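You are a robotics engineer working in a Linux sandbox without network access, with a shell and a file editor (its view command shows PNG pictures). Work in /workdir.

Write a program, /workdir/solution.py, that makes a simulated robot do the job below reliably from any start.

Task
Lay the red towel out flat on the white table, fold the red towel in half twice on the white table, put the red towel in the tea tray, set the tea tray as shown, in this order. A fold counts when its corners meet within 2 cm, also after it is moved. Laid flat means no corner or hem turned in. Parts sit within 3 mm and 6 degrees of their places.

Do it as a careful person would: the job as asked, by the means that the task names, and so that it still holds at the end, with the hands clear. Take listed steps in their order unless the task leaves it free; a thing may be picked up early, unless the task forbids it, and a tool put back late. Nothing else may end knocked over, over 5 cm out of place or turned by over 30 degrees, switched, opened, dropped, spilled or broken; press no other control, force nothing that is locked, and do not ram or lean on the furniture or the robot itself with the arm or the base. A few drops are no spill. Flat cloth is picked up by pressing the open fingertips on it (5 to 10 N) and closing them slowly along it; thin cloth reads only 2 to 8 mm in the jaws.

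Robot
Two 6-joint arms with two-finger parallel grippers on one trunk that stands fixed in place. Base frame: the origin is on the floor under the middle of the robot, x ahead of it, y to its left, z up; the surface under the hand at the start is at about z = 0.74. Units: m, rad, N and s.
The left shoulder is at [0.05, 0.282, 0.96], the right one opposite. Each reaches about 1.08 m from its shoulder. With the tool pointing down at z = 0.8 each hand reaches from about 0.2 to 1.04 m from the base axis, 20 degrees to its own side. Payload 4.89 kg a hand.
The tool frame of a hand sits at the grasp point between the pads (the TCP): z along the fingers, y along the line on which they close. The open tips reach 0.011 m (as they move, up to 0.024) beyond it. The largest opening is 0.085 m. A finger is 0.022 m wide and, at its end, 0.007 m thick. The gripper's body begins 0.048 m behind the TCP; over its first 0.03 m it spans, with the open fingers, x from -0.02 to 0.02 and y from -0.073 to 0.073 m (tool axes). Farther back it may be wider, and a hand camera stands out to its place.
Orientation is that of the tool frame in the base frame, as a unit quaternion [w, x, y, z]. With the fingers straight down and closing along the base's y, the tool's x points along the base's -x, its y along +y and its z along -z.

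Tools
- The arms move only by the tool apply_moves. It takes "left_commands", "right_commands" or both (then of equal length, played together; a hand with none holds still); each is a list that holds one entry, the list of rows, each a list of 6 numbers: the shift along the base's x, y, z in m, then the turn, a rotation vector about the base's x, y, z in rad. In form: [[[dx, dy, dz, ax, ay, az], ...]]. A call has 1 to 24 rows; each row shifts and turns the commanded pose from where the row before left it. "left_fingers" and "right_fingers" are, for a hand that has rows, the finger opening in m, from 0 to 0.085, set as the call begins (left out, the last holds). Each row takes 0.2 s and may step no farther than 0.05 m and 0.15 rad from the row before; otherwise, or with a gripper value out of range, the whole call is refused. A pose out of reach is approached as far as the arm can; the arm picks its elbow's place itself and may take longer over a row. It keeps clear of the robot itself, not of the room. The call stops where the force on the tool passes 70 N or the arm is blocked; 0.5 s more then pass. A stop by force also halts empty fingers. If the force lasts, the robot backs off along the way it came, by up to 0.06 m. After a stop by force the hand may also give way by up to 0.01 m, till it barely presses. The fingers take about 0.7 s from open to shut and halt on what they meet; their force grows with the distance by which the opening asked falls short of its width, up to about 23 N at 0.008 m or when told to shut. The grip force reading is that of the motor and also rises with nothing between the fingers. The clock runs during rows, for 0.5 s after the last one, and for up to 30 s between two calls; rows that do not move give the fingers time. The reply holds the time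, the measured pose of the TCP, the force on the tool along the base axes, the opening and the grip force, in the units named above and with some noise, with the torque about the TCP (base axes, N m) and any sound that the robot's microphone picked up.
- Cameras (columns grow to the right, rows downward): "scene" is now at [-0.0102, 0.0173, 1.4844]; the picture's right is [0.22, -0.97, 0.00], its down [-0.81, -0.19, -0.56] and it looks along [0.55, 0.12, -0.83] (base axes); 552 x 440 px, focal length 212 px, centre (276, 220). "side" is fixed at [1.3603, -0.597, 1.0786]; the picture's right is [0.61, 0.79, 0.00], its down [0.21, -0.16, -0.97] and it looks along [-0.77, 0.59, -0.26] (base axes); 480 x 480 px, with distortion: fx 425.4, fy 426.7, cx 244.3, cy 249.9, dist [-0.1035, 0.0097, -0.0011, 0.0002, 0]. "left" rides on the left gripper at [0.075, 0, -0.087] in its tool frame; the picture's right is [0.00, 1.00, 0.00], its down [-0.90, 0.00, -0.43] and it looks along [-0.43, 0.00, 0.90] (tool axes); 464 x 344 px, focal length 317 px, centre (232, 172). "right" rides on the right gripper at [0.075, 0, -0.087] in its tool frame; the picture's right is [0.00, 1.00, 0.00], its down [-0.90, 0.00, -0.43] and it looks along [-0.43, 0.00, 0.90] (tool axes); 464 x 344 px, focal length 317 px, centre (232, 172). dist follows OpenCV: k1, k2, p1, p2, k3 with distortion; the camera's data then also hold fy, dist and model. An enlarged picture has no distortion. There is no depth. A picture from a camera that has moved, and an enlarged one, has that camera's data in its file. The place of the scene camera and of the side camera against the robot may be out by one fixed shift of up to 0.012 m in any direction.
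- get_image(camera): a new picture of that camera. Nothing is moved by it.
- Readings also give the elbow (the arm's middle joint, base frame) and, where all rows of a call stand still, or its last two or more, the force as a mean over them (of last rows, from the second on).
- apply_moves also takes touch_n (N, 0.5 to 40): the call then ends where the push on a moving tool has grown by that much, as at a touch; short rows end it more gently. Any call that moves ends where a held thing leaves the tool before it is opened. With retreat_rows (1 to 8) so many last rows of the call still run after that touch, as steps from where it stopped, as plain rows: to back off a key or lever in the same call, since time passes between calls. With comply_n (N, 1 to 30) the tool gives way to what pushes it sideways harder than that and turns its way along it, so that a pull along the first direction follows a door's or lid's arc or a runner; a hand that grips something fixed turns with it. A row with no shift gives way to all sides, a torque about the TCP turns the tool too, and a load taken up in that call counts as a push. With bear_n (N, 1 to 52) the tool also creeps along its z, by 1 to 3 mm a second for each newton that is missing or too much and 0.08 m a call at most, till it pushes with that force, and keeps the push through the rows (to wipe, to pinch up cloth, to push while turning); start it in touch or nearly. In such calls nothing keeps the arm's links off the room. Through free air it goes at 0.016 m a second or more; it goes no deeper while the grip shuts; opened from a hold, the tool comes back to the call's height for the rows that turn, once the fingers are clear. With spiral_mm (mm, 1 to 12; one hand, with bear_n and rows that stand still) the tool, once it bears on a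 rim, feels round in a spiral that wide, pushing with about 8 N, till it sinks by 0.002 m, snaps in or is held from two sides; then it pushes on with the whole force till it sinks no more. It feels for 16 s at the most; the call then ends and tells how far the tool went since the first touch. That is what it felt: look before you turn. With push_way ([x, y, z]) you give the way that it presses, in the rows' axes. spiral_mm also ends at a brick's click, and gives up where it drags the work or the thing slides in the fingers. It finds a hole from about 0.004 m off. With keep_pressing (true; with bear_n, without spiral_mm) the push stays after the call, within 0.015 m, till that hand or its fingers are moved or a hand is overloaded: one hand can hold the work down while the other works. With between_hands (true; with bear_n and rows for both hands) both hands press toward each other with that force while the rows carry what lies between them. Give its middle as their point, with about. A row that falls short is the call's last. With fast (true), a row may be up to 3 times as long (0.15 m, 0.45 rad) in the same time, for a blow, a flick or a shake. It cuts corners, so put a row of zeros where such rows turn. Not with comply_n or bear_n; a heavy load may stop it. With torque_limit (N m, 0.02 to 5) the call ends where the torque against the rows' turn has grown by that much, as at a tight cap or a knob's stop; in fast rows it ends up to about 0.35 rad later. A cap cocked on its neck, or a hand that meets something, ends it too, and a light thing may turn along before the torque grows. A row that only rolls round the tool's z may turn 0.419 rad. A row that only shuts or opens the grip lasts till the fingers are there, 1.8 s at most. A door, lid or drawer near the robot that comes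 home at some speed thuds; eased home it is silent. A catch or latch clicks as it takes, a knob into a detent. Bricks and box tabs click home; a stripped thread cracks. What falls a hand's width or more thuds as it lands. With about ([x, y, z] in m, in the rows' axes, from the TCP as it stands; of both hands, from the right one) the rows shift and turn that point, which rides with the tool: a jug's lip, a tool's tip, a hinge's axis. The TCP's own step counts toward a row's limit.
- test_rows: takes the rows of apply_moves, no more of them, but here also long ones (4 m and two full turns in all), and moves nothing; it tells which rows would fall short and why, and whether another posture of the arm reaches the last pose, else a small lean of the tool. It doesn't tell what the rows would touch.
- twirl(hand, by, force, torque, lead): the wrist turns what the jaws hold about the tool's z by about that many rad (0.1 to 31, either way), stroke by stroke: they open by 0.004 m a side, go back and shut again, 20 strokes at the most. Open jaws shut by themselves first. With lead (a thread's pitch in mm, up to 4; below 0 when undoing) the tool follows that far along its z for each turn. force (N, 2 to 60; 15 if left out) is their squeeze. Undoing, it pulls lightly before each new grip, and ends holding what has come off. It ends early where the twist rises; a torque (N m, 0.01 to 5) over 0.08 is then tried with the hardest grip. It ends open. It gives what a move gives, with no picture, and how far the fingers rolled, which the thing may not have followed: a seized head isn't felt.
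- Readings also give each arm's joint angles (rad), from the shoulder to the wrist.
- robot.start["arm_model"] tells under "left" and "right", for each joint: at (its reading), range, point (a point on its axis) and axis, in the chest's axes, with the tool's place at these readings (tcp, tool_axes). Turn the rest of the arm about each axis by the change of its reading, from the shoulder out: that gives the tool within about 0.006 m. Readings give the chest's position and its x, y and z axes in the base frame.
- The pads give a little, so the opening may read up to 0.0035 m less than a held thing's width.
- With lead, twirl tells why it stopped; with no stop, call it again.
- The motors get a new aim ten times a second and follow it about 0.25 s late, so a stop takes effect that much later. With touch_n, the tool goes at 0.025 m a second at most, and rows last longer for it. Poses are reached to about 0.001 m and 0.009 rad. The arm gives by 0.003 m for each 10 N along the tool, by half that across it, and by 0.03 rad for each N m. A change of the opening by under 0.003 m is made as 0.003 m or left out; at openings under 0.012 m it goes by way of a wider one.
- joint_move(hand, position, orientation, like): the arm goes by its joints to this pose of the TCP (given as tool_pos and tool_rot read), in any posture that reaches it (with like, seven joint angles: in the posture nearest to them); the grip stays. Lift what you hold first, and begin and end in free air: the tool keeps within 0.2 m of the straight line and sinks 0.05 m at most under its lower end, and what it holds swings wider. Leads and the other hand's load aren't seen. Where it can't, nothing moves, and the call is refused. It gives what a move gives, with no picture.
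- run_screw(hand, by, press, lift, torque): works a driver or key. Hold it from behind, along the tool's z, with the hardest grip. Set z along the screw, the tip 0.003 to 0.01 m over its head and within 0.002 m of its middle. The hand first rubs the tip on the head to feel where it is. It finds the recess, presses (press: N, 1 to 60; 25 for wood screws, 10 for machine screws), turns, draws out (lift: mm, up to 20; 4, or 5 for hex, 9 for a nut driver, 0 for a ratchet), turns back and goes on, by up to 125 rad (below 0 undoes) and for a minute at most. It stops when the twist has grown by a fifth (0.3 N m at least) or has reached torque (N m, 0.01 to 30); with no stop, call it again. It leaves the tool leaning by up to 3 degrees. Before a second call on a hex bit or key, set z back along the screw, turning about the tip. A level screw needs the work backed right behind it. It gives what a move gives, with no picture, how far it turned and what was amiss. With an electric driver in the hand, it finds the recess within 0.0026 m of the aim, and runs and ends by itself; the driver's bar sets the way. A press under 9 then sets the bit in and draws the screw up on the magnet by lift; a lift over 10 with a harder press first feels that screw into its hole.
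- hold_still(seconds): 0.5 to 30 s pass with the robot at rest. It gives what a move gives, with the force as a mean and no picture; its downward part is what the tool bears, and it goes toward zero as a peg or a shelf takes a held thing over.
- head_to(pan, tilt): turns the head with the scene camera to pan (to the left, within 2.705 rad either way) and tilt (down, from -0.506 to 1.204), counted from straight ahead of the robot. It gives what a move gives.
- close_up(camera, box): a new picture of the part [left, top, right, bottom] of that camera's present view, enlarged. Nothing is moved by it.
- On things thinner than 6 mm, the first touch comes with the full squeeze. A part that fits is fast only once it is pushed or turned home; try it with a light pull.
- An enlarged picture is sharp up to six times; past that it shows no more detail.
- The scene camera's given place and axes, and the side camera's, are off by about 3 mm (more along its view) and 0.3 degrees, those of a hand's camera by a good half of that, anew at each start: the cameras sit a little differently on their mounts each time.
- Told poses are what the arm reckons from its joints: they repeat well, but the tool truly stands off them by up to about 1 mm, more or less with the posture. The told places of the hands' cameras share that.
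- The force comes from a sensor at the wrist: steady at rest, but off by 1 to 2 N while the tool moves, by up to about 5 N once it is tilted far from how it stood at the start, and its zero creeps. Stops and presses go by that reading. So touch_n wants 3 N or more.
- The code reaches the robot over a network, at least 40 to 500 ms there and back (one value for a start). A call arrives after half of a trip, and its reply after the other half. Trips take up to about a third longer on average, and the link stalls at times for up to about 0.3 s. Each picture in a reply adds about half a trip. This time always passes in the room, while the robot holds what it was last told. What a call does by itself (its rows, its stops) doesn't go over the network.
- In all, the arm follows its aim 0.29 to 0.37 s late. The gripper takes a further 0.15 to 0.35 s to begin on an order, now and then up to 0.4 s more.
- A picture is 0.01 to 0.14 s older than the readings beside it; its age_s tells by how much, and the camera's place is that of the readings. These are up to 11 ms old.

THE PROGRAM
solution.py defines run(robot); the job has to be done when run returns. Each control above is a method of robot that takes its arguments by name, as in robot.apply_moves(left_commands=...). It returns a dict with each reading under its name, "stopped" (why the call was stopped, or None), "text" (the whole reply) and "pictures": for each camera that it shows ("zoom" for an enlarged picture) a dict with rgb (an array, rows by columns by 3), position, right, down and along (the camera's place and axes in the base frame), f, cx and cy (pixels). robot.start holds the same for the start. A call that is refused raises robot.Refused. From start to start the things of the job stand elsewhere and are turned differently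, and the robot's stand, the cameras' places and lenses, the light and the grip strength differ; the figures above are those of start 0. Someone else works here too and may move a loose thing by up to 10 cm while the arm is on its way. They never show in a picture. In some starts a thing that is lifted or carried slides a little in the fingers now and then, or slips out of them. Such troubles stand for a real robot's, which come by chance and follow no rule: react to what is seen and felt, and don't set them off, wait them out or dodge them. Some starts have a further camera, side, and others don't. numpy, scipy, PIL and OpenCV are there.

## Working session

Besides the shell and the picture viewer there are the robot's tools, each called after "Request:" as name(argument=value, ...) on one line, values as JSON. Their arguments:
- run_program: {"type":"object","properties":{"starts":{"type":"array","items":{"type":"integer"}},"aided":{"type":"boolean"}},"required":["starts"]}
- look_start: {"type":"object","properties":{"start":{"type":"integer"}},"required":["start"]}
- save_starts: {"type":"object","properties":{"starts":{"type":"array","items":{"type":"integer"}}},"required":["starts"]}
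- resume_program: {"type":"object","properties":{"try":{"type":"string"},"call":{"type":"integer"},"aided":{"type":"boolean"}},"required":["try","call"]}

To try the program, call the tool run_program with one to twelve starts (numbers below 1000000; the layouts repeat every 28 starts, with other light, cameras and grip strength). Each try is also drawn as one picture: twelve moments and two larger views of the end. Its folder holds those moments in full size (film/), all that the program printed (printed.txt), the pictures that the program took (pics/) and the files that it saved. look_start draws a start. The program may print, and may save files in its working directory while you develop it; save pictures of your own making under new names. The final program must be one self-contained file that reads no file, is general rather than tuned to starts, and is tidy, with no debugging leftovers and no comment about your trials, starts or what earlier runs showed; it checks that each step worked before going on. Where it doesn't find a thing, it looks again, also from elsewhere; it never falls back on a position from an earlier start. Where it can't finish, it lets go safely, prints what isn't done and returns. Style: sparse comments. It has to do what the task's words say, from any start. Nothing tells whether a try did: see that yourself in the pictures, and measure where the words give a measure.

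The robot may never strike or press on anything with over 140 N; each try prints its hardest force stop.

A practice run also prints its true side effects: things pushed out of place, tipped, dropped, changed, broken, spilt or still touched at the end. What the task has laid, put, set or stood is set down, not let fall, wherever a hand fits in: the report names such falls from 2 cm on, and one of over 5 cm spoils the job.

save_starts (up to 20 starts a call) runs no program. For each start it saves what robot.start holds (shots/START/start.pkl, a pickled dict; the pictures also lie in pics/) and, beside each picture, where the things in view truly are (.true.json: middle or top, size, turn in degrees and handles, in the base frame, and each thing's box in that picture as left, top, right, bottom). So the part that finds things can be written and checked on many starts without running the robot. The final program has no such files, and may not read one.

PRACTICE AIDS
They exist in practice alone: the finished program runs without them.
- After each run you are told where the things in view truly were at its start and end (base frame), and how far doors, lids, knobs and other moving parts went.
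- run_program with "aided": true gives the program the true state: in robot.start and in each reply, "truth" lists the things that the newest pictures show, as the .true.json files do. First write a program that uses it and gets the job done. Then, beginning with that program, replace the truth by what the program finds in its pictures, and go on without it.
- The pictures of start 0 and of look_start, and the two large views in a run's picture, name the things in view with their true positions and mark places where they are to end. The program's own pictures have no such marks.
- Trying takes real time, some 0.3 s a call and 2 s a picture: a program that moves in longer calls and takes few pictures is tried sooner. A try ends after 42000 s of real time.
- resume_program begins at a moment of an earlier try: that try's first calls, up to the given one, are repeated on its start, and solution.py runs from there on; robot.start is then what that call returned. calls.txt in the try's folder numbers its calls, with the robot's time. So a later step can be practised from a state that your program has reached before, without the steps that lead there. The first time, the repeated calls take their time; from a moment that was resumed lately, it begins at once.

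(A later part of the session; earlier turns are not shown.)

View /workdir/v/m1.png

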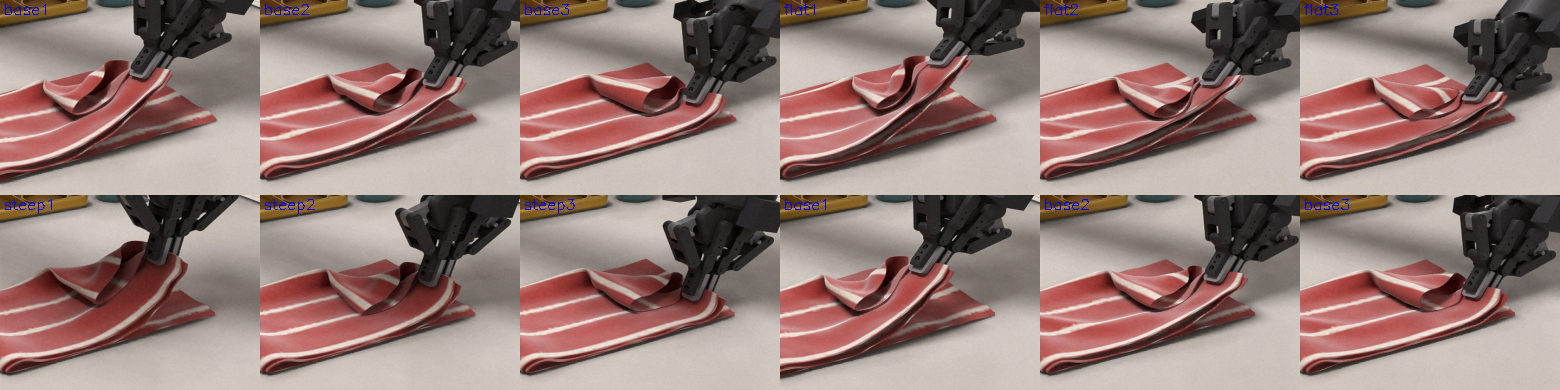

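```bash
cd /workdir; ls; wc -l src/*; cat src/a_base.py src/b_arms.py
```

```text
__pycache__
brief.sh
dev
fl.sh
last.sh
lg.py
mk.sh
mont.py
om.sh
pics
rr.sh
runs
shots
solution.py
src
start0
summ.py
sv.sh
v
zm.sh
zz.sh
  114 src/a_base.py
  154 src/b_arms.py
  130 src/c_outline.py
  348 src/d_towel.py
  143 src/e_fold.py
  403 src/f_tea.py
   40 src/g_run.py
 1332 total
"""Lay the red towel flat, fold it twice, put it in the tea tray and set the tray."""
from collections import namedtuple
from itertools import permutations

import cv2
import numpy as np
from scipy import ndimage, optimize, signal
from scipy.spatial.transform import Rotation

HANDS = ("left", "right")
SIDE = {"left": 1, "right": -1}
TABLE_Z = 0.74
CLOTH_Z = TABLE_Z + 0.002
OPEN = 0.085
TIP = 0.024  # shut fingertips beyond the TCP
DOWN = np.diag([-1.0, 1.0, -1.0])
X, Y = np.eye(2)


class Trouble(Exception):
    """A step did not work."""


def turn(x=0.0, y=0.0, z=0.0):
    return Rotation.from_rotvec([x, y, z]).as_matrix()


def unit(v):
    return np.asarray(v, float) / max(np.linalg.norm(v), 1e-9)


def heading(angle):
    return np.array([np.cos(angle), np.sin(angle)])


def bearing(v):
    return float(np.arctan2(v[1], v[0]))


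def left_of(v):
    return np.array([-v[1], v[0]])


def wrap(angle):
    return (angle + np.pi) % (2 * np.pi) - np.pi


def dist(a, b):
    return float(np.linalg.norm(np.subtract(a, b)))


def disc(radius):
    r = int(round(radius))
    return (np.hypot(*np.mgrid[-r:r + 1, -r:r + 1]) <= r + 0.3).astype(np.uint8)


class View:
    """A hand-camera picture with its geometry."""

    def __init__(self, picture, opening=OPEN):
        self.rgb = self.balanced(np.asarray(picture["rgb"], np.float32))
        self.origin = np.asarray(picture["position"], float)
        self.axes = np.array([picture["right"], picture["down"], picture["along"]], float)
        self.f = picture["f"]
        self.centre = np.array([picture["cx"], picture["cy"]]) - 0.5
        rows, cols = np.indices(self.rgb.shape[:2])
        below, beside = (rows - self.centre[1]) / self.f, abs(cols - self.centre[0]) / self.f
        above_fingers = below < 0.05 + 8 * opening ** 2
        self.clear = (above_fingers | (beside < 4 * opening - 0.025)).astype(np.float32)

    @staticmethod
    def balanced(rgb):
        """The picture with the colour cast of the table taken out."""
        px = rgb.reshape(-1, 3)
        top, low = px.max(1), px.min(1)
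        grey = px[(top - low < 0.22 * top) & (top > 90) & (top < 250)]
        if len(grey) < 500:
            return rgb
        cast = np.median(grey / grey.mean(1, keepdims=True), axis=0)
        clipped = np.clip((rgb.min(2, keepdims=True) - 235) / 20, 0, 1)
        return (rgb / (cast + (1 - cast) * clipped)).astype(np.float32)

    def project(self, points):
        d = (np.asarray(points, float) - self.origin) @ self.axes.T
        return self.centre + self.f * d[..., :2] / np.maximum(d[..., 2:], 1e-3)

    def sample(self, image, points):
        uv = self.project(points).astype(np.float32)
        flat = uv.reshape(-1, uv.shape[-2], 2)
        got = cv2.remap(image, flat[..., 0], flat[..., 1], cv2.INTER_LINEAR)
        return got.reshape(uv.shape[:-1] + image.shape[2:])

    def sees(self, points):
        return self.sample(self.clear, points) > 0.99


class Grid:
    """Square cells on a level plane; rows run along x and columns along y."""

    def __init__(self, low, high, step):
        self.low, self.step = np.asarray(low, float), step
        self.x = np.arange(low[0], high[0], step)
        self.y = np.arange(low[1], high[1], step)

    def points(self, z):
        x, y = np.meshgrid(self.x, self.y, indexing="ij")
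        return np.stack([x, y, np.full_like(x, z)], -1)

    def place(self, cells):
        return self.low + self.step * np.asarray(cells, float)

    def at(self, image, xy):
        cells = np.moveaxis((np.asarray(xy) - self.low) / self.step, -1, 0)
        return ndimage.map_coordinates(image.astype(np.float32), cells, order=1)


# ---------------------------------------------------------------- arms

def pose(xy, z, yaw=0.0, lean=(0.0, 0.0)):
    """Place of the shut fingertips, the way the camera faces, and the way the fingertips lean."""
    return np.array([xy[0], xy[1], z, yaw, lean[0], lean[1]], float)


def shifted(p, xy=(0.0, 0.0), z=0.0):
    return p + pose(xy, z)


def rotation(p):
    return turn(x=p[5], y=-p[4]) @ turn(z=p[3]) @ DOWN


def tcp(p):
    return p[:3] - TIP * rotation(p)[:, 2]


def arm_span(hand, p):
    """How far the arm's two long links stretch for a pose, and their bearing."""
    along = rotation(p)[:, 2]
    wrist = tcp(p) - 0.242 * along - [0.06, 0.42 * SIDE[hand], 0.96]
    pan = bearing(wrist) + SIDE[hand] * np.arcsin(min(1, 0.134 / np.linalg.norm(wrist[:2])))
    joint = wrist - 0.1 * unit(np.cross(along, [-np.sin(pan), np.cos(pan), 0]))
    return np.hypot(joint[:2] @ heading(pan), joint[2]), pan


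def in_reach(hand, p):
    return arm_span(hand, p)[0] < 0.803


def can_roll(hand, p):
    return abs(arm_span(hand, p)[1] - p[3]) < 2.9


def eased(hand, p, away=None):
    """The pose, leaned outward as far as the arm needs to reach it."""
    if away is None:
        away = unit([p[0], max(0.0, p[1] - 0.42 * SIDE[hand])])
    options = [p + pose((0, 0), 0, lean=more * away) for more in np.arange(0, 1.3 - p[4], 0.03)]
    return next((q for q in options if in_reach(hand, q)),
                min(options, key=lambda q: arm_span(hand, q)[0]))


def viewpoint(hand, at, height, yaw=0.0, least=-0.25):
    """A pose whose camera, at a height over the table, looks as steeply down on a place as reach allows."""
    for lean in np.arange(least, 0.8, 0.05):
        back = height * np.tan(0.25 + lean) - 0.111 * np.sin(lean) - 0.075 * np.cos(lean)
        p = pose(at - back * heading(yaw), TABLE_Z + height - 0.111 * np.cos(lean) + 0.075 * np.sin(lean),
                 yaw, lean * heading(yaw))
        if in_reach(hand, p):
            break
    return p


class Arms:
    def __init__(self, robot):
        self.robot = robot
        self.now = dict(robot.start)

    def call(self, tool, **args):
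        try:
            reply = getattr(self.robot, tool)(**args)
        except self.robot.Refused as refusal:
            raise Trouble(f"{tool} was refused: {refusal}") from refusal
        self.now.update(reply)
        return reply

    def width(self, hand):
        return self.now[hand + "_grip_width"]

    def force(self, hand):
        return np.array(self.now[hand + "_contact_force"])

    def pose(self, hand):
        w, x, y, z = self.now[hand + "_tool_rot"]
        axes = Rotation.from_quat([x, y, z, w]).as_matrix()
        tips = np.array(self.now[hand + "_tool_pos"]) + TIP * axes[:, 2]
        lean = unit(axes[:2, 2]) * np.arctan2(np.linalg.norm(axes[:2, 2]), -axes[2, 2])
        yaw = bearing((turn(x=lean[1], y=-lean[0]).T @ axes @ DOWN)[:, 0])
        joints = self.now[hand + "_joint angles"]
        rolled = SIDE[hand] * (joints[-1] - joints[0])
        return pose(tips, tips[2], rolled + wrap(yaw - rolled), lean)

    def look(self, hand):
        return View(self.call("get_image", camera=hand)["pictures"][hand], self.width(hand))

    def rows(self, paths, speed):
        """Rows that take the hands through their poses in step."""
        trails = {hand: [self.pose(hand)] for hand in paths}
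        for k in range(max(len(path) for path in paths.values())):
            legs = {hand: (trails[hand][-1], eased(hand, path[min(k, len(path) - 1)]))
                    for hand, path in paths.items()}
            count = 1
            for a, b in legs.values():
                way, swing = dist(a[:3], b[:3]), dist(a[3:], b[3:])
                count = max(count, way / (0.2 * speed), (way + TIP * swing) / 0.049, swing / 0.135)
            for hand, (a, b) in legs.items():
                trails[hand] += list(np.linspace(a, b, int(np.ceil(count)) + 1)[1:])
        rows = {}
        for hand, trail in trails.items():
            turns = Rotation.from_matrix([rotation(p) for p in trail])
            steps = np.diff([tcp(p) for p in trail], axis=0)
            rows[hand] = np.hstack([steps, (turns[1:] * turns[:-1].inv()).as_rotvec()]).tolist()
        return rows, {hand: trail[-1] for hand, trail in trails.items()}

    def play(self, rows, fingers=None, **options):
        """Run rows; tells why they were stopped, if they were."""
        for first in range(0, max(map(len, rows.values())), 24):
            args = {hand + "_commands": [part[first:first + 24]] for hand, part in rows.items()}
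            if fingers is not None:
                args.update({hand + "_fingers": float(fingers) for hand in rows})
            stopped = self.call("apply_moves", **args, **options)["stopped"]
            if stopped:
                return stopped
        return None

    def move(self, paths, speed=0.25, fingers=None, rest=0):
        paths = {hand: np.atleast_2d(path) for hand, path in paths.items()}
        for _ in range(2):
            rows, ends = self.rows(paths, speed)
            stopped = self.play({hand: part + [[0.0] * 6] * rest for hand, part in rows.items()}, fingers)
            if not (stopped and "in row 1 " in stopped and "left the tool" in stopped):
                break
        if stopped:
            raise Trouble(stopped)
        for hand, end in ends.items():
            if dist(self.pose(hand)[:3], end[:3]) > 0.025:
                raise Trouble(f"the {hand} hand fell short")

    def feel(self, hand, goal, newtons, speed=0.05):
        """Creep toward a pose; tells whether something resisted on the way."""
        rows, _ = self.rows({hand: [goal]}, speed)
        stopped = self.play(rows, touch_n=newtons)
        if stopped and "left the tool" in stopped:
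            raise Trouble(stopped)
        return bool(stopped)

    def grip(self, hands, opening, rows=4, **options):
        self.play({hand: [[0.0] * 6] * rows for hand in hands}, opening, **options)

    def shift(self, hands, xy=(0.0, 0.0), z=0.0, **options):
        self.move({hand: shifted(self.pose(hand), xy, z) for hand in hands}, **options)

    def travel(self, goals, height, **options):
        """Go to poses by way of a safe height."""
        paths = {}
        for hand, goal in goals.items():
            here = self.pose(hand)
            paths[hand] = [shifted(p, z=max(0.0, height - p[2])) for p in (here, goal)] + [goal]
        self.move(paths, **options)
```

```bash
cd /workdir; cat src/c_outline.py src/d_towel.py
```

```text
# ---------------------------------------------------------------- seeing the towel

LONG, SHORT = 0.455, 0.312
TOP = Grid((0.2, -0.5), (1.3, 0.5), 0.001)
Corner = namedtuple("Corner", "at inward angle")


def redness(view):
    r, g, b = np.moveaxis(cv2.GaussianBlur(view.rgb, (0, 0), 0.6), 2, 0)
    return (r - g - 1.5 * abs(g - b)) / (r + 25) * (r > 45)


def closed(mask):
    return cv2.morphologyEx(mask.astype(np.uint8), cv2.MORPH_CLOSE, disc(8)) > 0


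def largest(mask):
    labels, count = ndimage.label(mask)
    if not count:
        return mask
    return ndimage.binary_fill_holes(labels == np.bincount(labels[mask]).argmax())


def sides(frame):
    return np.linalg.norm(frame - np.roll(frame, -1, 0), axis=1)


def bisector(frame, k):
    """The way into a frame from one of its corners."""
    return unit(unit(frame[k - 1] - frame[k]) + unit(frame[(k + 1) % 4] - frame[k]))


class Shape:
    """A patch of the table's grid."""

    def __init__(self, mask, name):
        self.mask = largest(mask)
        self.area = self.mask.sum() * TOP.step ** 2
        if self.area < 0.003:
            raise Trouble(f"the {name} is not in sight")
        contours, _ = cv2.findContours(self.mask.astype(np.uint8), cv2.RETR_EXTERNAL,
                                       cv2.CHAIN_APPROX_NONE)
        self.cells = contours[0][:, 0, ::-1]
        self.rim = TOP.place(self.cells)
        self.middle = TOP.place(np.argwhere(self.mask).mean(0))

    def frame(self):
        """The corners of the straight-sided figure that fits the rim, from near right anticlockwise."""
        box = cv2.boxPoints(cv2.minAreaRect(self.rim.astype(np.float32))).astype(float)
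        box = np.array(sorted(box, key=lambda p: bearing(p - box.mean(0))))
        lines = []
        for a, b in zip(box, np.roll(box, -1, 0)):
            way = unit(b - a)
            along, off = (self.rim - a) @ way / dist(a, b), (self.rim - a) @ left_of(way)
            side = self.rim[(abs(along - 0.5) < 0.42) & (off < 0.035)]
            if len(side) < 20:
                return box
            line = cv2.fitLine(side.astype(np.float32) * 500, cv2.DIST_HUBER, 0, 0.01, 0.001).ravel()
            lines.append((left_of(line[:2]), left_of(line[:2]) @ line[2:] / 500))
        return np.array([np.linalg.solve([m, n], [p, q])
                         for (m, p), (n, q) in zip(lines[-1:] + lines, lines)], float)

    def dents(self, frame):
        """For each corner of the frame, how far the cloth falls short of the frame's sides around it."""
        gap = cv2.distanceTransform((~self.mask).astype(np.uint8), cv2.DIST_L2, 5) * TOP.step
        return np.array([max(TOP.at(gap, np.linspace(frame[k], (frame[k] + frame[j % 4]) / 2, 80)).max()
                             for j in (k - 1, k + 1)) for k in range(4)])


class Outline(Shape):
    """The towel's shape on the table, each cell taken from the nearest view that sees it."""

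    def __init__(self, views, z=CLOTH_Z):
        self.views = list(views)
        points = TOP.points(z)
        self.red = np.zeros(points.shape[:2], np.float32)
        hems = np.zeros_like(self.red)
        nearest = np.full(self.red.shape, np.inf)
        for view in self.views:
            image = np.maximum(redness(view), 0)
            thin = cv2.morphologyEx(image, cv2.MORPH_TOPHAT, disc(3))
            away = np.linalg.norm(points - view.origin, axis=2)
            used = view.sees(points) & (away < nearest)
            self.red[used], hems[used] = view.sample(image, points)[used], view.sample(thin, points)[used]
            nearest[used] = away[used]
        self.seen = np.isfinite(nearest)
        solid = largest(closed(cv2.morphologyEx((self.red > 0.24).astype(np.uint8), cv2.MORPH_OPEN, disc(2))))
        near = cv2.dilate(solid.astype(np.uint8), disc(12)) > 0
        # The outer stripes are as white as the table; only a thin red hem bounds them.
        super().__init__(closed(near & ((self.red > 0.24) | (hems > 0.045))), "towel")

    def spread(self):
        """The frame that the towel would fill if it lay flat."""
        half = np.array([SHORT, LONG]) / 2

        def misfit(p):
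            beyond = (abs((self.rim[::6] - p[:2]) @ turn(z=p[2])[:2, :2]) - half).max(1)
            return beyond * (1 + 2 * (beyond > 0))

        frame = self.frame()
        start = [*frame.mean(0), bearing(frame[1] + frame[2] - frame[0] - frame[3])]
        p = optimize.least_squares(misfit, start, loss="soft_l1", f_scale=0.002).x
        return p[:2] + (half * [[-1, -1], [1, -1], [1, 1], [-1, 1]]) @ turn(z=p[2])[:2, :2].T

    def corners(self, radius=35, widest=2.3):
        """Points of the rim with little cloth around them."""
        kernel = disc(radius).astype(np.float32)
        share = cv2.filter2D(self.mask.astype(np.float32), -1, kernel / kernel.sum())
        angles = 2 * np.pi * share[tuple(self.cells.T)]
        offsets = np.argwhere(kernel) - radius
        found = []
        for k in np.argsort(angles):
            if angles[k] > widest:
                break
            if all(dist(self.rim[k], other.at) > 0.04 for other in found):
                around = tuple(np.clip(self.cells[k] + offsets, 0, np.array(self.mask.shape) - 1).T)
                if self.seen[around].mean() > 0.8:
                    found.append(Corner(self.rim[k], unit(offsets[self.mask[around]].mean(0)), angles[k]))
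        return found

    def along_stripes(self, points, way):
        """The share of points where the stripes run the given way."""
        inner = cv2.erode(self.mask.astype(np.uint8), disc(4))
        across, along = (inner * ndimage.gaussian_filter(self.red, 1.5, order=order)
                         for order in ((1, 0), (0, 1)))
        ahead, aside = (TOP.at(cv2.blur((across * v[0] + along * v[1]) ** 2, (41, 41)), points)
                        for v in (way, left_of(way)))
        return float(np.mean((aside > 3.5 * ahead) & (TOP.at(self.mask, points) > 0.5)))


# ---------------------------------------------------------------- handling the towel

# skew and twist turn place and hand off a corner's bisector; yaw and trailing length are those of the laying
Pinch = namedtuple("Pinch", "opening inset skew twist yaw trailing")
DIAGONAL = Pinch(0.048, 0.062, 0.0, 0.0, 2.3, SHORT - 0.06)  # well inside, since a sharply bent tip stays hooked
SQUARE = Pinch(0.042, 0.037, 0.22, -np.pi / 4, np.pi / 2, SHORT - 0.04)
NEAR, FAR = 0.68, 0.99  # the free stretch of the table along x, from the tea set to the end of reach
ROUNDS = 24
HELD = 0.0014  # least opening with cloth in the jaws
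# Height of the hand and its distance from the free end, as shares of the trailing length.
DRAPE = [(1.07, 0.0), (1.0, 0.0), (0.9, 0.2), (0.7, 0.48), (0.5, 0.69), (0.3, 0.85), (0.15, 0.93), (0.0, 1.0)]


def drape(end, way, length, drag):
    """Poses that lower hanging cloth so that its free end is trailed and never pushed."""
    return [shifted(end, -way * (length * (1 - out) + drag * up), length * up) for up, out in DRAPE]


def table_edge(view):
    """The y of the table's right edge."""
    grid = Grid((0.66, -0.5), (0.95, 0.0), 0.002)
    points = grid.points(TABLE_Z)
    rgb = view.sample(view.rgb, points)
    white = (rgb.max(2) - rgb.min(2) < 0.12 * rgb.max(2)) & (rgb.min(2) > 60) & view.sees(points)
    white = ndimage.binary_opening(white, np.ones((5, 3)))
    rows = white.any(1)
    if rows.mean() < 0.3:
        raise Trouble("the table is not in sight")
    return float(np.percentile(grid.y[white[rows].argmax(1)], 25))


class Towel:
    def __init__(self, arms):
        self.arms = arms
        self.edge = None  # y of the table's right edge
        self.mid = None  # y of the middle of the spread towel
        self.tried = []  # corners by which opening out was begun in vain

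    def park(self):
        return pose((0.6, 0.27), 1.09)

    def is_free(self, at):
        """Whether a hand can come down there without meeting the tea set or missing the table."""
        return NEAR - 0.015 - 0.06 * (at[1] < self.edge + 0.3) < at[0] < 1.1 and 0 < at[1] - self.edge < 0.54

    def survey(self):
        """The towel's outline, with further looks from elsewhere while it is not on the free stretch."""
        views = []
        for x, aside in ((0.65, 0.0), (0.36, -0.08), (0.8, 0.12)):
            y = aside + (-0.06 if self.mid is None else self.mid)
            self.arms.travel({"left": self.park(), "right": pose((x, y), 1.14, lean=(0.2, 0))},
                             0.95, fingers=OPEN, rest=1)
            views.append(self.arms.look("right"))
            try:
                if self.mid is None:
                    self.edge = table_edge(views[-1])
                    self.mid = self.edge + LONG / 2 + 0.022
                shape = Outline(views)
            except Trouble as trouble:
                print("Looking again:", trouble)
                continue
            if len(views) > 1 or shape.middle[0] > NEAR + 0.04:
                return shape
        raise Trouble("the towel is not in sight")

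    def inspect(self, shape):
        """A sharper outline, each hand looking down on its own side."""
        spots = {}
        for hand in HANDS:
            y = self.mid + SIDE[hand] * 0.165
            spots[hand] = pose((min(shape.middle[0] - 0.02, 0.82), y), 1.02, -SIDE[hand] * np.pi / 2,
                               (0.2, SIDE[hand] * 0.1))
        self.arms.travel(spots, 0.9, fingers=OPEN, rest=1)
        return Outline(shape.views + [self.arms.look(hand) for hand in HANDS])

    def touch_pose(self, hand, at, facing):
        """A pose with both fingertips level on the cloth, closing across the way it faces."""
        # The left wrist has to lean away from the leaflet that stands beside the table's free stretch.
        least = min(0.4, 3.5 * (at[1] - self.mid - 0.155) + 1.8 * max(0.0, at[0] - 0.9)) if hand == "left" else -1.0
        liked = np.array([0.0, max(0.0, least + 0.1)])
        options = []
        for swerve in (0, -0.2, 0.2, -0.45, 0.45, -0.8, 0.8):
            for flip in (0, -np.pi, np.pi, -2 * np.pi, 2 * np.pi):
                yaw = bearing(facing) + swerve + flip
                for lean in np.arange(-0.5, 0.51, 0.05):
                    p = pose(at, CLOTH_Z, yaw, lean * heading(yaw))
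                    if p[5] > least:
                        options.append((dist(p[4:], liked) + 1.5 * abs(swerve) + 0.4 * abs(np.sin(flip / 2)), p))
        options = [p for _, p in sorted(options, key=lambda option: option[0]) if can_roll(hand, p)]
        if not options or not self.is_free(at):
            raise Trouble("there is no room for the hand at a corner")
        return next((p for p in options if in_reach(hand, p)), eased(hand, options[0]))

    def pinch(self, spots, opening, newtons):
        """Pinch up the cloth at each spot; tells which hands hold some."""
        arms = self.arms
        short_by = 0.013 * (opening / OPEN) ** 2
        arms.move({hand: [shifted(p, z=0.04), shifted(p, z=0.003 - short_by)]
                   for hand, p in spots.items()}, speed=0.12, fingers=opening)
        arms.grip(spots, opening, 4, bear_n=newtons)
        arms.grip(spots, 0.0, 4, bear_n=newtons)
        arms.play({hand: [[0, 0, 0.012, 0, 0, 0]] * 2 for hand in spots})
        return [hand for hand in spots if arms.width(hand) > HELD + 0.0004]

    def take(self, corners, shape, how):
        """Take a corner in each of the given hands."""
        corners = dict(corners)

        def spots():
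            return {hand: self.touch_pose(hand, c.at + how.inset * heading(bearing(c.inward) + SIDE[hand] * how.skew),
                                          heading(bearing(c.inward) + SIDE[hand] * how.twist))
                    for hand, c in corners.items()}

        for _ in range(3):
            self.arms.travel({hand: shifted(p, z=0.12) for hand, p in spots().items()},
                             0.88, fingers=OPEN, rest=1)
            for hand, expected in corners.items():
                close = Outline(shape.views + [self.arms.look(hand)])
                near = [c for c in close.corners(widest=3.0) if dist(c.at, expected.at) < 0.05]
                if not near:
                    raise Trouble("a corner is not where it was")
                corners[hand] = min(near, key=lambda c: c.angle + 20 * dist(c.at, expected.at))
            for hand in self.pinch(spots(), how.opening, 8):
                del corners[hand]
            if not corners:
                return
            self.arms.grip(corners, how.opening, 2)
            how = how._replace(opening=how.opening + 0.006, inset=how.inset + 0.004)
        raise Trouble("a corner could not be pinched")

    def holding(self, hands):
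        if any(self.arms.width(hand) < HELD for hand in hands):
            raise Trouble("the towel slipped out of the fingers")

    def carry(self, paths, speed=0.15, **options):
        self.arms.move(paths, speed, **options)
        self.holding(paths)

    def stretch(self, x, z, yaws, most):
        """Lift the towel in both hands and draw it taut; tells the gap between the hands."""
        arms = self.arms
        gap = min(dist(arms.pose("left")[:3], arms.pose("right")[:3]), most) - 0.015
        left = self.mid + 0.2
        self.carry({"left": pose((x, left), z, yaws["left"], (0, 0.15)),
                    "right": pose((x, left - gap), z, yaws["right"])}, rest=2)
        taut = arms.feel("right", shifted(arms.pose("right"), (gap - most) * Y), 3.0)
        self.holding(HANDS)
        return dist(*(arms.pose(hand)[:2] for hand in HANDS)) - 0.006 * taut

    def trail(self, ends, way, length, drag):
        """Draw the held hem taut and trail the towel onto the table, the hands ending about their poses."""
        start = ends["left"][0] - way * (length + drag)
        gap = self.stretch(np.clip(start, NEAR + 0.06, 0.88), CLOTH_Z + SHORT + 0.01,
                           {hand: p[3] for hand, p in ends.items()}, LONG - 0.03)
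        paths = {hand: drape(shifted(p, SIDE[hand] * gap / 2 * Y), way * X, length, drag)
                 for hand, p in ends.items()}
        self.carry({hand: path[0] for hand, path in paths.items()}, rest=3)
        self.carry(paths, 0.13)

    def lay_away(self, corners, shape, how):
        """Take a hem and carry it away, so that the opposite hem lands near and straight."""
        self.take(corners, shape, how)
        self.trail({hand: pose((FAR, self.mid + 0.012), CLOTH_Z + 0.008, -SIDE[hand] * how.yaw,
                               (0.5, 0.4) if hand == "left" else (0.35, 0)) for hand in HANDS},
                   1, how.trailing, FAR - NEAR + 0.015 - how.trailing)
        self.arms.grip(HANDS, 0.03, 3)
        self.arms.shift(HANDS, 0.02 * X, 0.07)

    def lay_toward(self, corners, shape):
        """Take the straight near hem, trail the towel out beyond it and wipe the pinches flat."""
        arms, opening = self.arms, SQUARE.opening
        pull, back = opening / 2 + 0.015, 0.016
        self.take(corners, shape, SQUARE)
        self.trail({hand: pose((NEAR + 0.03 + pull - back, self.mid), CLOTH_Z + 0.017, -SIDE[hand] * SQUARE.yaw,
                               (0, 0.25 * (hand == "left"))) for hand in HANDS}, -1, SQUARE.trailing, 0.08)
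        arms.shift(HANDS, back * X, -0.014, speed=0.05)
        for part in (0.0, 0.6, 1.0):
            arms.grip(HANDS, part * opening, 3, bear_n=6)
        arms.play({hand: [[-pull / 4, 0.001 * SIDE[hand], 0, 0, 0, 0]] * 4 for hand in HANDS}, bear_n=4)
        arms.shift(HANDS, z=0.07)

    def left_view(self):
        self.arms.travel({"left": pose((0.77, self.mid + 0.14), 1.07, -np.pi / 2, (0.1, 0.08))},
                         0.9, fingers=OPEN, rest=1)
        return Outline([self.arms.look("left")])

    def best_hem(self, shape, corners, least=0.45):
        """Two corners with a long hem lying on top between them, and whether that is a near hem."""
        best, best_rank = None, 0.0
        for left, right in permutations(corners, 2):
            length, way = dist(left.at, right.at), unit(left.at - right.at)
            if not 0.34 < length < LONG + 0.03 or way[1] < 0.5:
                continue
            line = np.linspace(right.at, left.at, 21)[3:-2]
            for near in (True, False):
                inward = left_of(-way if near else way)
                bare = np.mean(TOP.at(shape.mask, line - 0.04 * inward) < 0.5)
                score = min(shape.along_stripes(line + 0.035 * inward, way), bare + 0.45)
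                score -= sum(0.25 * max(0.0, c.angle - 1.7) for c in (left, right)) + 1.5 * max(0, 0.43 - length)
                if score > least and score + 0.5 * near > best_rank:
                    best, best_rank = ({"left": left, "right": right}, near), score + 0.5 * near
        return best

    def free_corners(self, shape, widest):
        return [c for c in shape.corners(widest=widest) if self.is_free(c.at + 0.035 * c.inward)]

    def open_out(self, shape):
        """From a heap: take a corner, then the one opposite, till a long hem lies bare."""
        arms = self.arms
        tips = self.free_corners(shape, 3.0)
        if not tips:
            return self.fetch(shape)
        first = min(tips, key=lambda c: c.angle - 6 * dist(c.at, shape.middle)
                    + 12 * max(0, c.at[0] - 0.95, c.at[1] - 0.1, self.mid - 0.23 - c.at[1])
                    + 2 * sum(dist(c.at, at) < 0.04 for at in self.tried))
        self.tried.append(first.at)
        self.take({"right": first}, shape, DIAGONAL)
        path = drape(pose((0.70, self.mid - 0.45), CLOTH_Z, 0.8), unit((-0.2, -1)), 0.544 - DIAGONAL.inset, 0.12)[:5]
        self.carry({"right": [shifted(arms.pose("right"), z=0.2), path[0]]}, 0.22, rest=3)
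        self.carry({"right": path}, 0.18)
        self.tried.clear()
        shape, dropped, across = self.left_view(), None, 0.548 - 2 * DIAGONAL.inset
        for _ in range(3):
            held = arms.pose("right")[:2]
            tips = [c for c in self.free_corners(shape, 2.7) if c.at[1] > held[1] + 0.15]
            if not tips:
                break
            self.take({"left": max(tips, key=lambda c: dist(c.at, held) - 0.04 * c.angle
                                   - 0.1 * (dropped is not None and dist(c.at, dropped) < 0.08))}, shape, DIAGONAL)
            gap = self.stretch(0.88, CLOTH_Z + 0.28, {"left": -np.pi / 2, "right": np.pi / 2}, across)
            end = np.array([NEAR + 0.05, self.mid + across / 2 - 0.03])
            ends = {"left": pose(end, CLOTH_Z + 0.01, -np.pi / 2, (0, 0.2)),
                    "right": pose(end - gap * Y, CLOTH_Z + 0.02, np.pi / 2)}
            self.carry({hand: drape(p, -X, 0.24, 0.04) for hand, p in ends.items()})
            arms.grip(["left"], 0.05, 3)
            dropped = end if gap < across - 0.01 else None
            shape = self.left_view()
            in_hand = Corner(ends["right"][:2] - (DIAGONAL.inset - 0.01) * Y, Y, 0.0)
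            hem = self.best_hem(shape, [c for c in self.free_corners(shape, 2.6)
                                        if dist(c.at, in_hand.at) > 0.12] + [in_hand], 0.2)
            if hem:
                corners = {hand: c for hand, c in hem[0].items() if c is not in_hand}
                if "right" in corners:
                    arms.grip(["right"], 0.05, 3)
                return self.lay_away(corners, shape, DIAGONAL)
        raise Trouble("no long hem came to lie bare")

    def fetch(self, shape):
        """Bring the towel back to the free stretch, held anywhere."""
        arms = self.arms
        depth = cv2.distanceTransform(shape.mask.astype(np.uint8), cv2.DIST_L2, 5)
        depth *= (TOP.y > self.edge + 0.02) & ((TOP.y < self.edge + 0.25) | (TOP.x[:, None] > NEAR))
        if not depth.any():
            raise Trouble("the towel is out of reach")
        spot = eased("right", pose(TOP.place(np.unravel_index(depth.argmax(), depth.shape)), CLOTH_Z))
        arms.travel({"right": shifted(spot, z=0.1)}, 0.9, fingers=0.06)
        arms.feel("right", shifted(spot, z=-0.01), 6)
        for opening in (0.06, 0.0):
            arms.grip(["right"], opening, 4, bear_n=8)
        self.carry({"right": [shifted(spot, z=0.4), pose((0.8, self.mid - 0.05), CLOTH_Z + 0.4)]})
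        self.let_go()

    def is_flat(self, shape, slack=0.011):
        frame = shape.frame()
        lack = np.tile([SHORT, LONG], 2) - sides(frame)
        return lack[0::2].max() < slack and lack[1::2].max() < slack + 0.004 and shape.dents(frame).max() < 0.008

    def near_hem_is_straight(self, shape):
        frame = shape.frame()
        return shape.dents(frame)[[0, 3]].max() < 0.008 and sides(frame)[3] > LONG - 0.018

    def smooth(self, shape):
        """Press on two opposite tips and draw them out to their places."""
        arms, frame = self.arms, shape.spread()
        k = int(np.argmax(np.linalg.norm(frame - shape.frame(), axis=1))) % 2
        spots, pulls = {}, {}
        for hand, j in zip(HANDS, (k + 2, k)):
            inward = bisector(frame, j)
            tip = shape.rim[np.argmin(shape.rim @ inward + 0.2 * np.linalg.norm(shape.rim - frame[j], axis=1))]
            at = tip + 0.013 * inward
            at[1] = max(at[1], self.edge + 0.008)
            if not self.is_free(at):
                return
            pull = frame[j] - tip - 0.005 * inward
            pull[1] = max(pull[1], self.edge + 0.004 - at[1])
            end = pose(at + pull + 0.005 * X, CLOTH_Z + 0.001, -SIDE[hand] * np.pi / 2,
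                       (0.5 * (j == 2), 0.4 * (hand == "left")))
            spots[hand], pulls[hand] = shifted(eased(hand, end), -pull - 0.005 * X), pull
        arms.travel({hand: shifted(p, z=0.03) for hand, p in spots.items()}, 0.86, fingers=0.0)
        arms.move(spots, 0.08)
        arms.grip(HANDS, 0.0, 3, bear_n=4)
        count = 2 + int(max(map(np.linalg.norm, pulls.values())) / 0.008)
        arms.play({hand: [[*(pull / count), 0, 0, 0, 0]] * count for hand, pull in pulls.items()}, bear_n=4)
        arms.shift(HANDS, z=0.07)

    def let_go(self):
        """Bring whatever cloth is held down to the table and open the hands."""
        arms = self.arms
        hands = [hand for hand in HANDS if HELD < arms.width(hand) < 0.016]
        for hand in set(HANDS) - set(hands):
            arms.travel({hand: pose((0.6, 0.27 * SIDE[hand]), 1.09)}, 0.95, fingers=OPEN)
        if not hands:
            return
        gap = min(dist(*(arms.pose(hand)[:2] for hand in HANDS)), 0.4) if len(hands) == 2 else 0.0
        paths = {}
        for hand in hands:
            here = arms.pose(hand)
            end = pose((NEAR + 0.06, self.mid + SIDE[hand] * gap / 2), CLOTH_Z + 0.015, here[3],
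                       (0, 0.25 * (hand == "left")))
            paths[hand] = [shifted(here, z=max(0.03, 1.0 - here[2]))] + drape(end, -X, 0.2, 0.0)
        arms.move(paths, 0.18)
        arms.grip(hands, 0.05, 3)

    def lay_flat(self):
        """Turn the towel over by its near hem till that hem lands straight, then lay it out by that hem."""
        lays, last = 0, None
        for _ in range(ROUNDS):
            try:
                shape = self.survey()
                spread = shape.area > 0.75 * LONG * SHORT
                if spread:
                    shape = self.inspect(shape)
                    if self.is_flat(shape):
                        return shape
                hem = self.best_hem(shape, self.free_corners(shape, 2.6)) if lays < 7 else None
                lays = lays + 1 if hem else 0
                if spread and last == "toward" and self.is_flat(shape, 0.03):
                    last = "smooth"
                    self.smooth(shape)
                elif not hem:
                    last = "away"
                    self.open_out(shape)
                elif not hem[1] or max(c.at[0] for c in hem[0].values()) > 0.88:
                    last = "away"
                    self.lay_away(hem[0], shape, DIAGONAL)
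                elif spread and last == "away" and self.near_hem_is_straight(shape):
                    last = "toward"
                    self.lay_toward(hem[0], shape)
                else:
                    last = "away"
                    self.lay_away(hem[0], shape, SQUARE)
            except Trouble as trouble:
                print("Trying again:", trouble)
                lays += 2
                self.let_go()
        raise Trouble("the towel does not lie flat")
```

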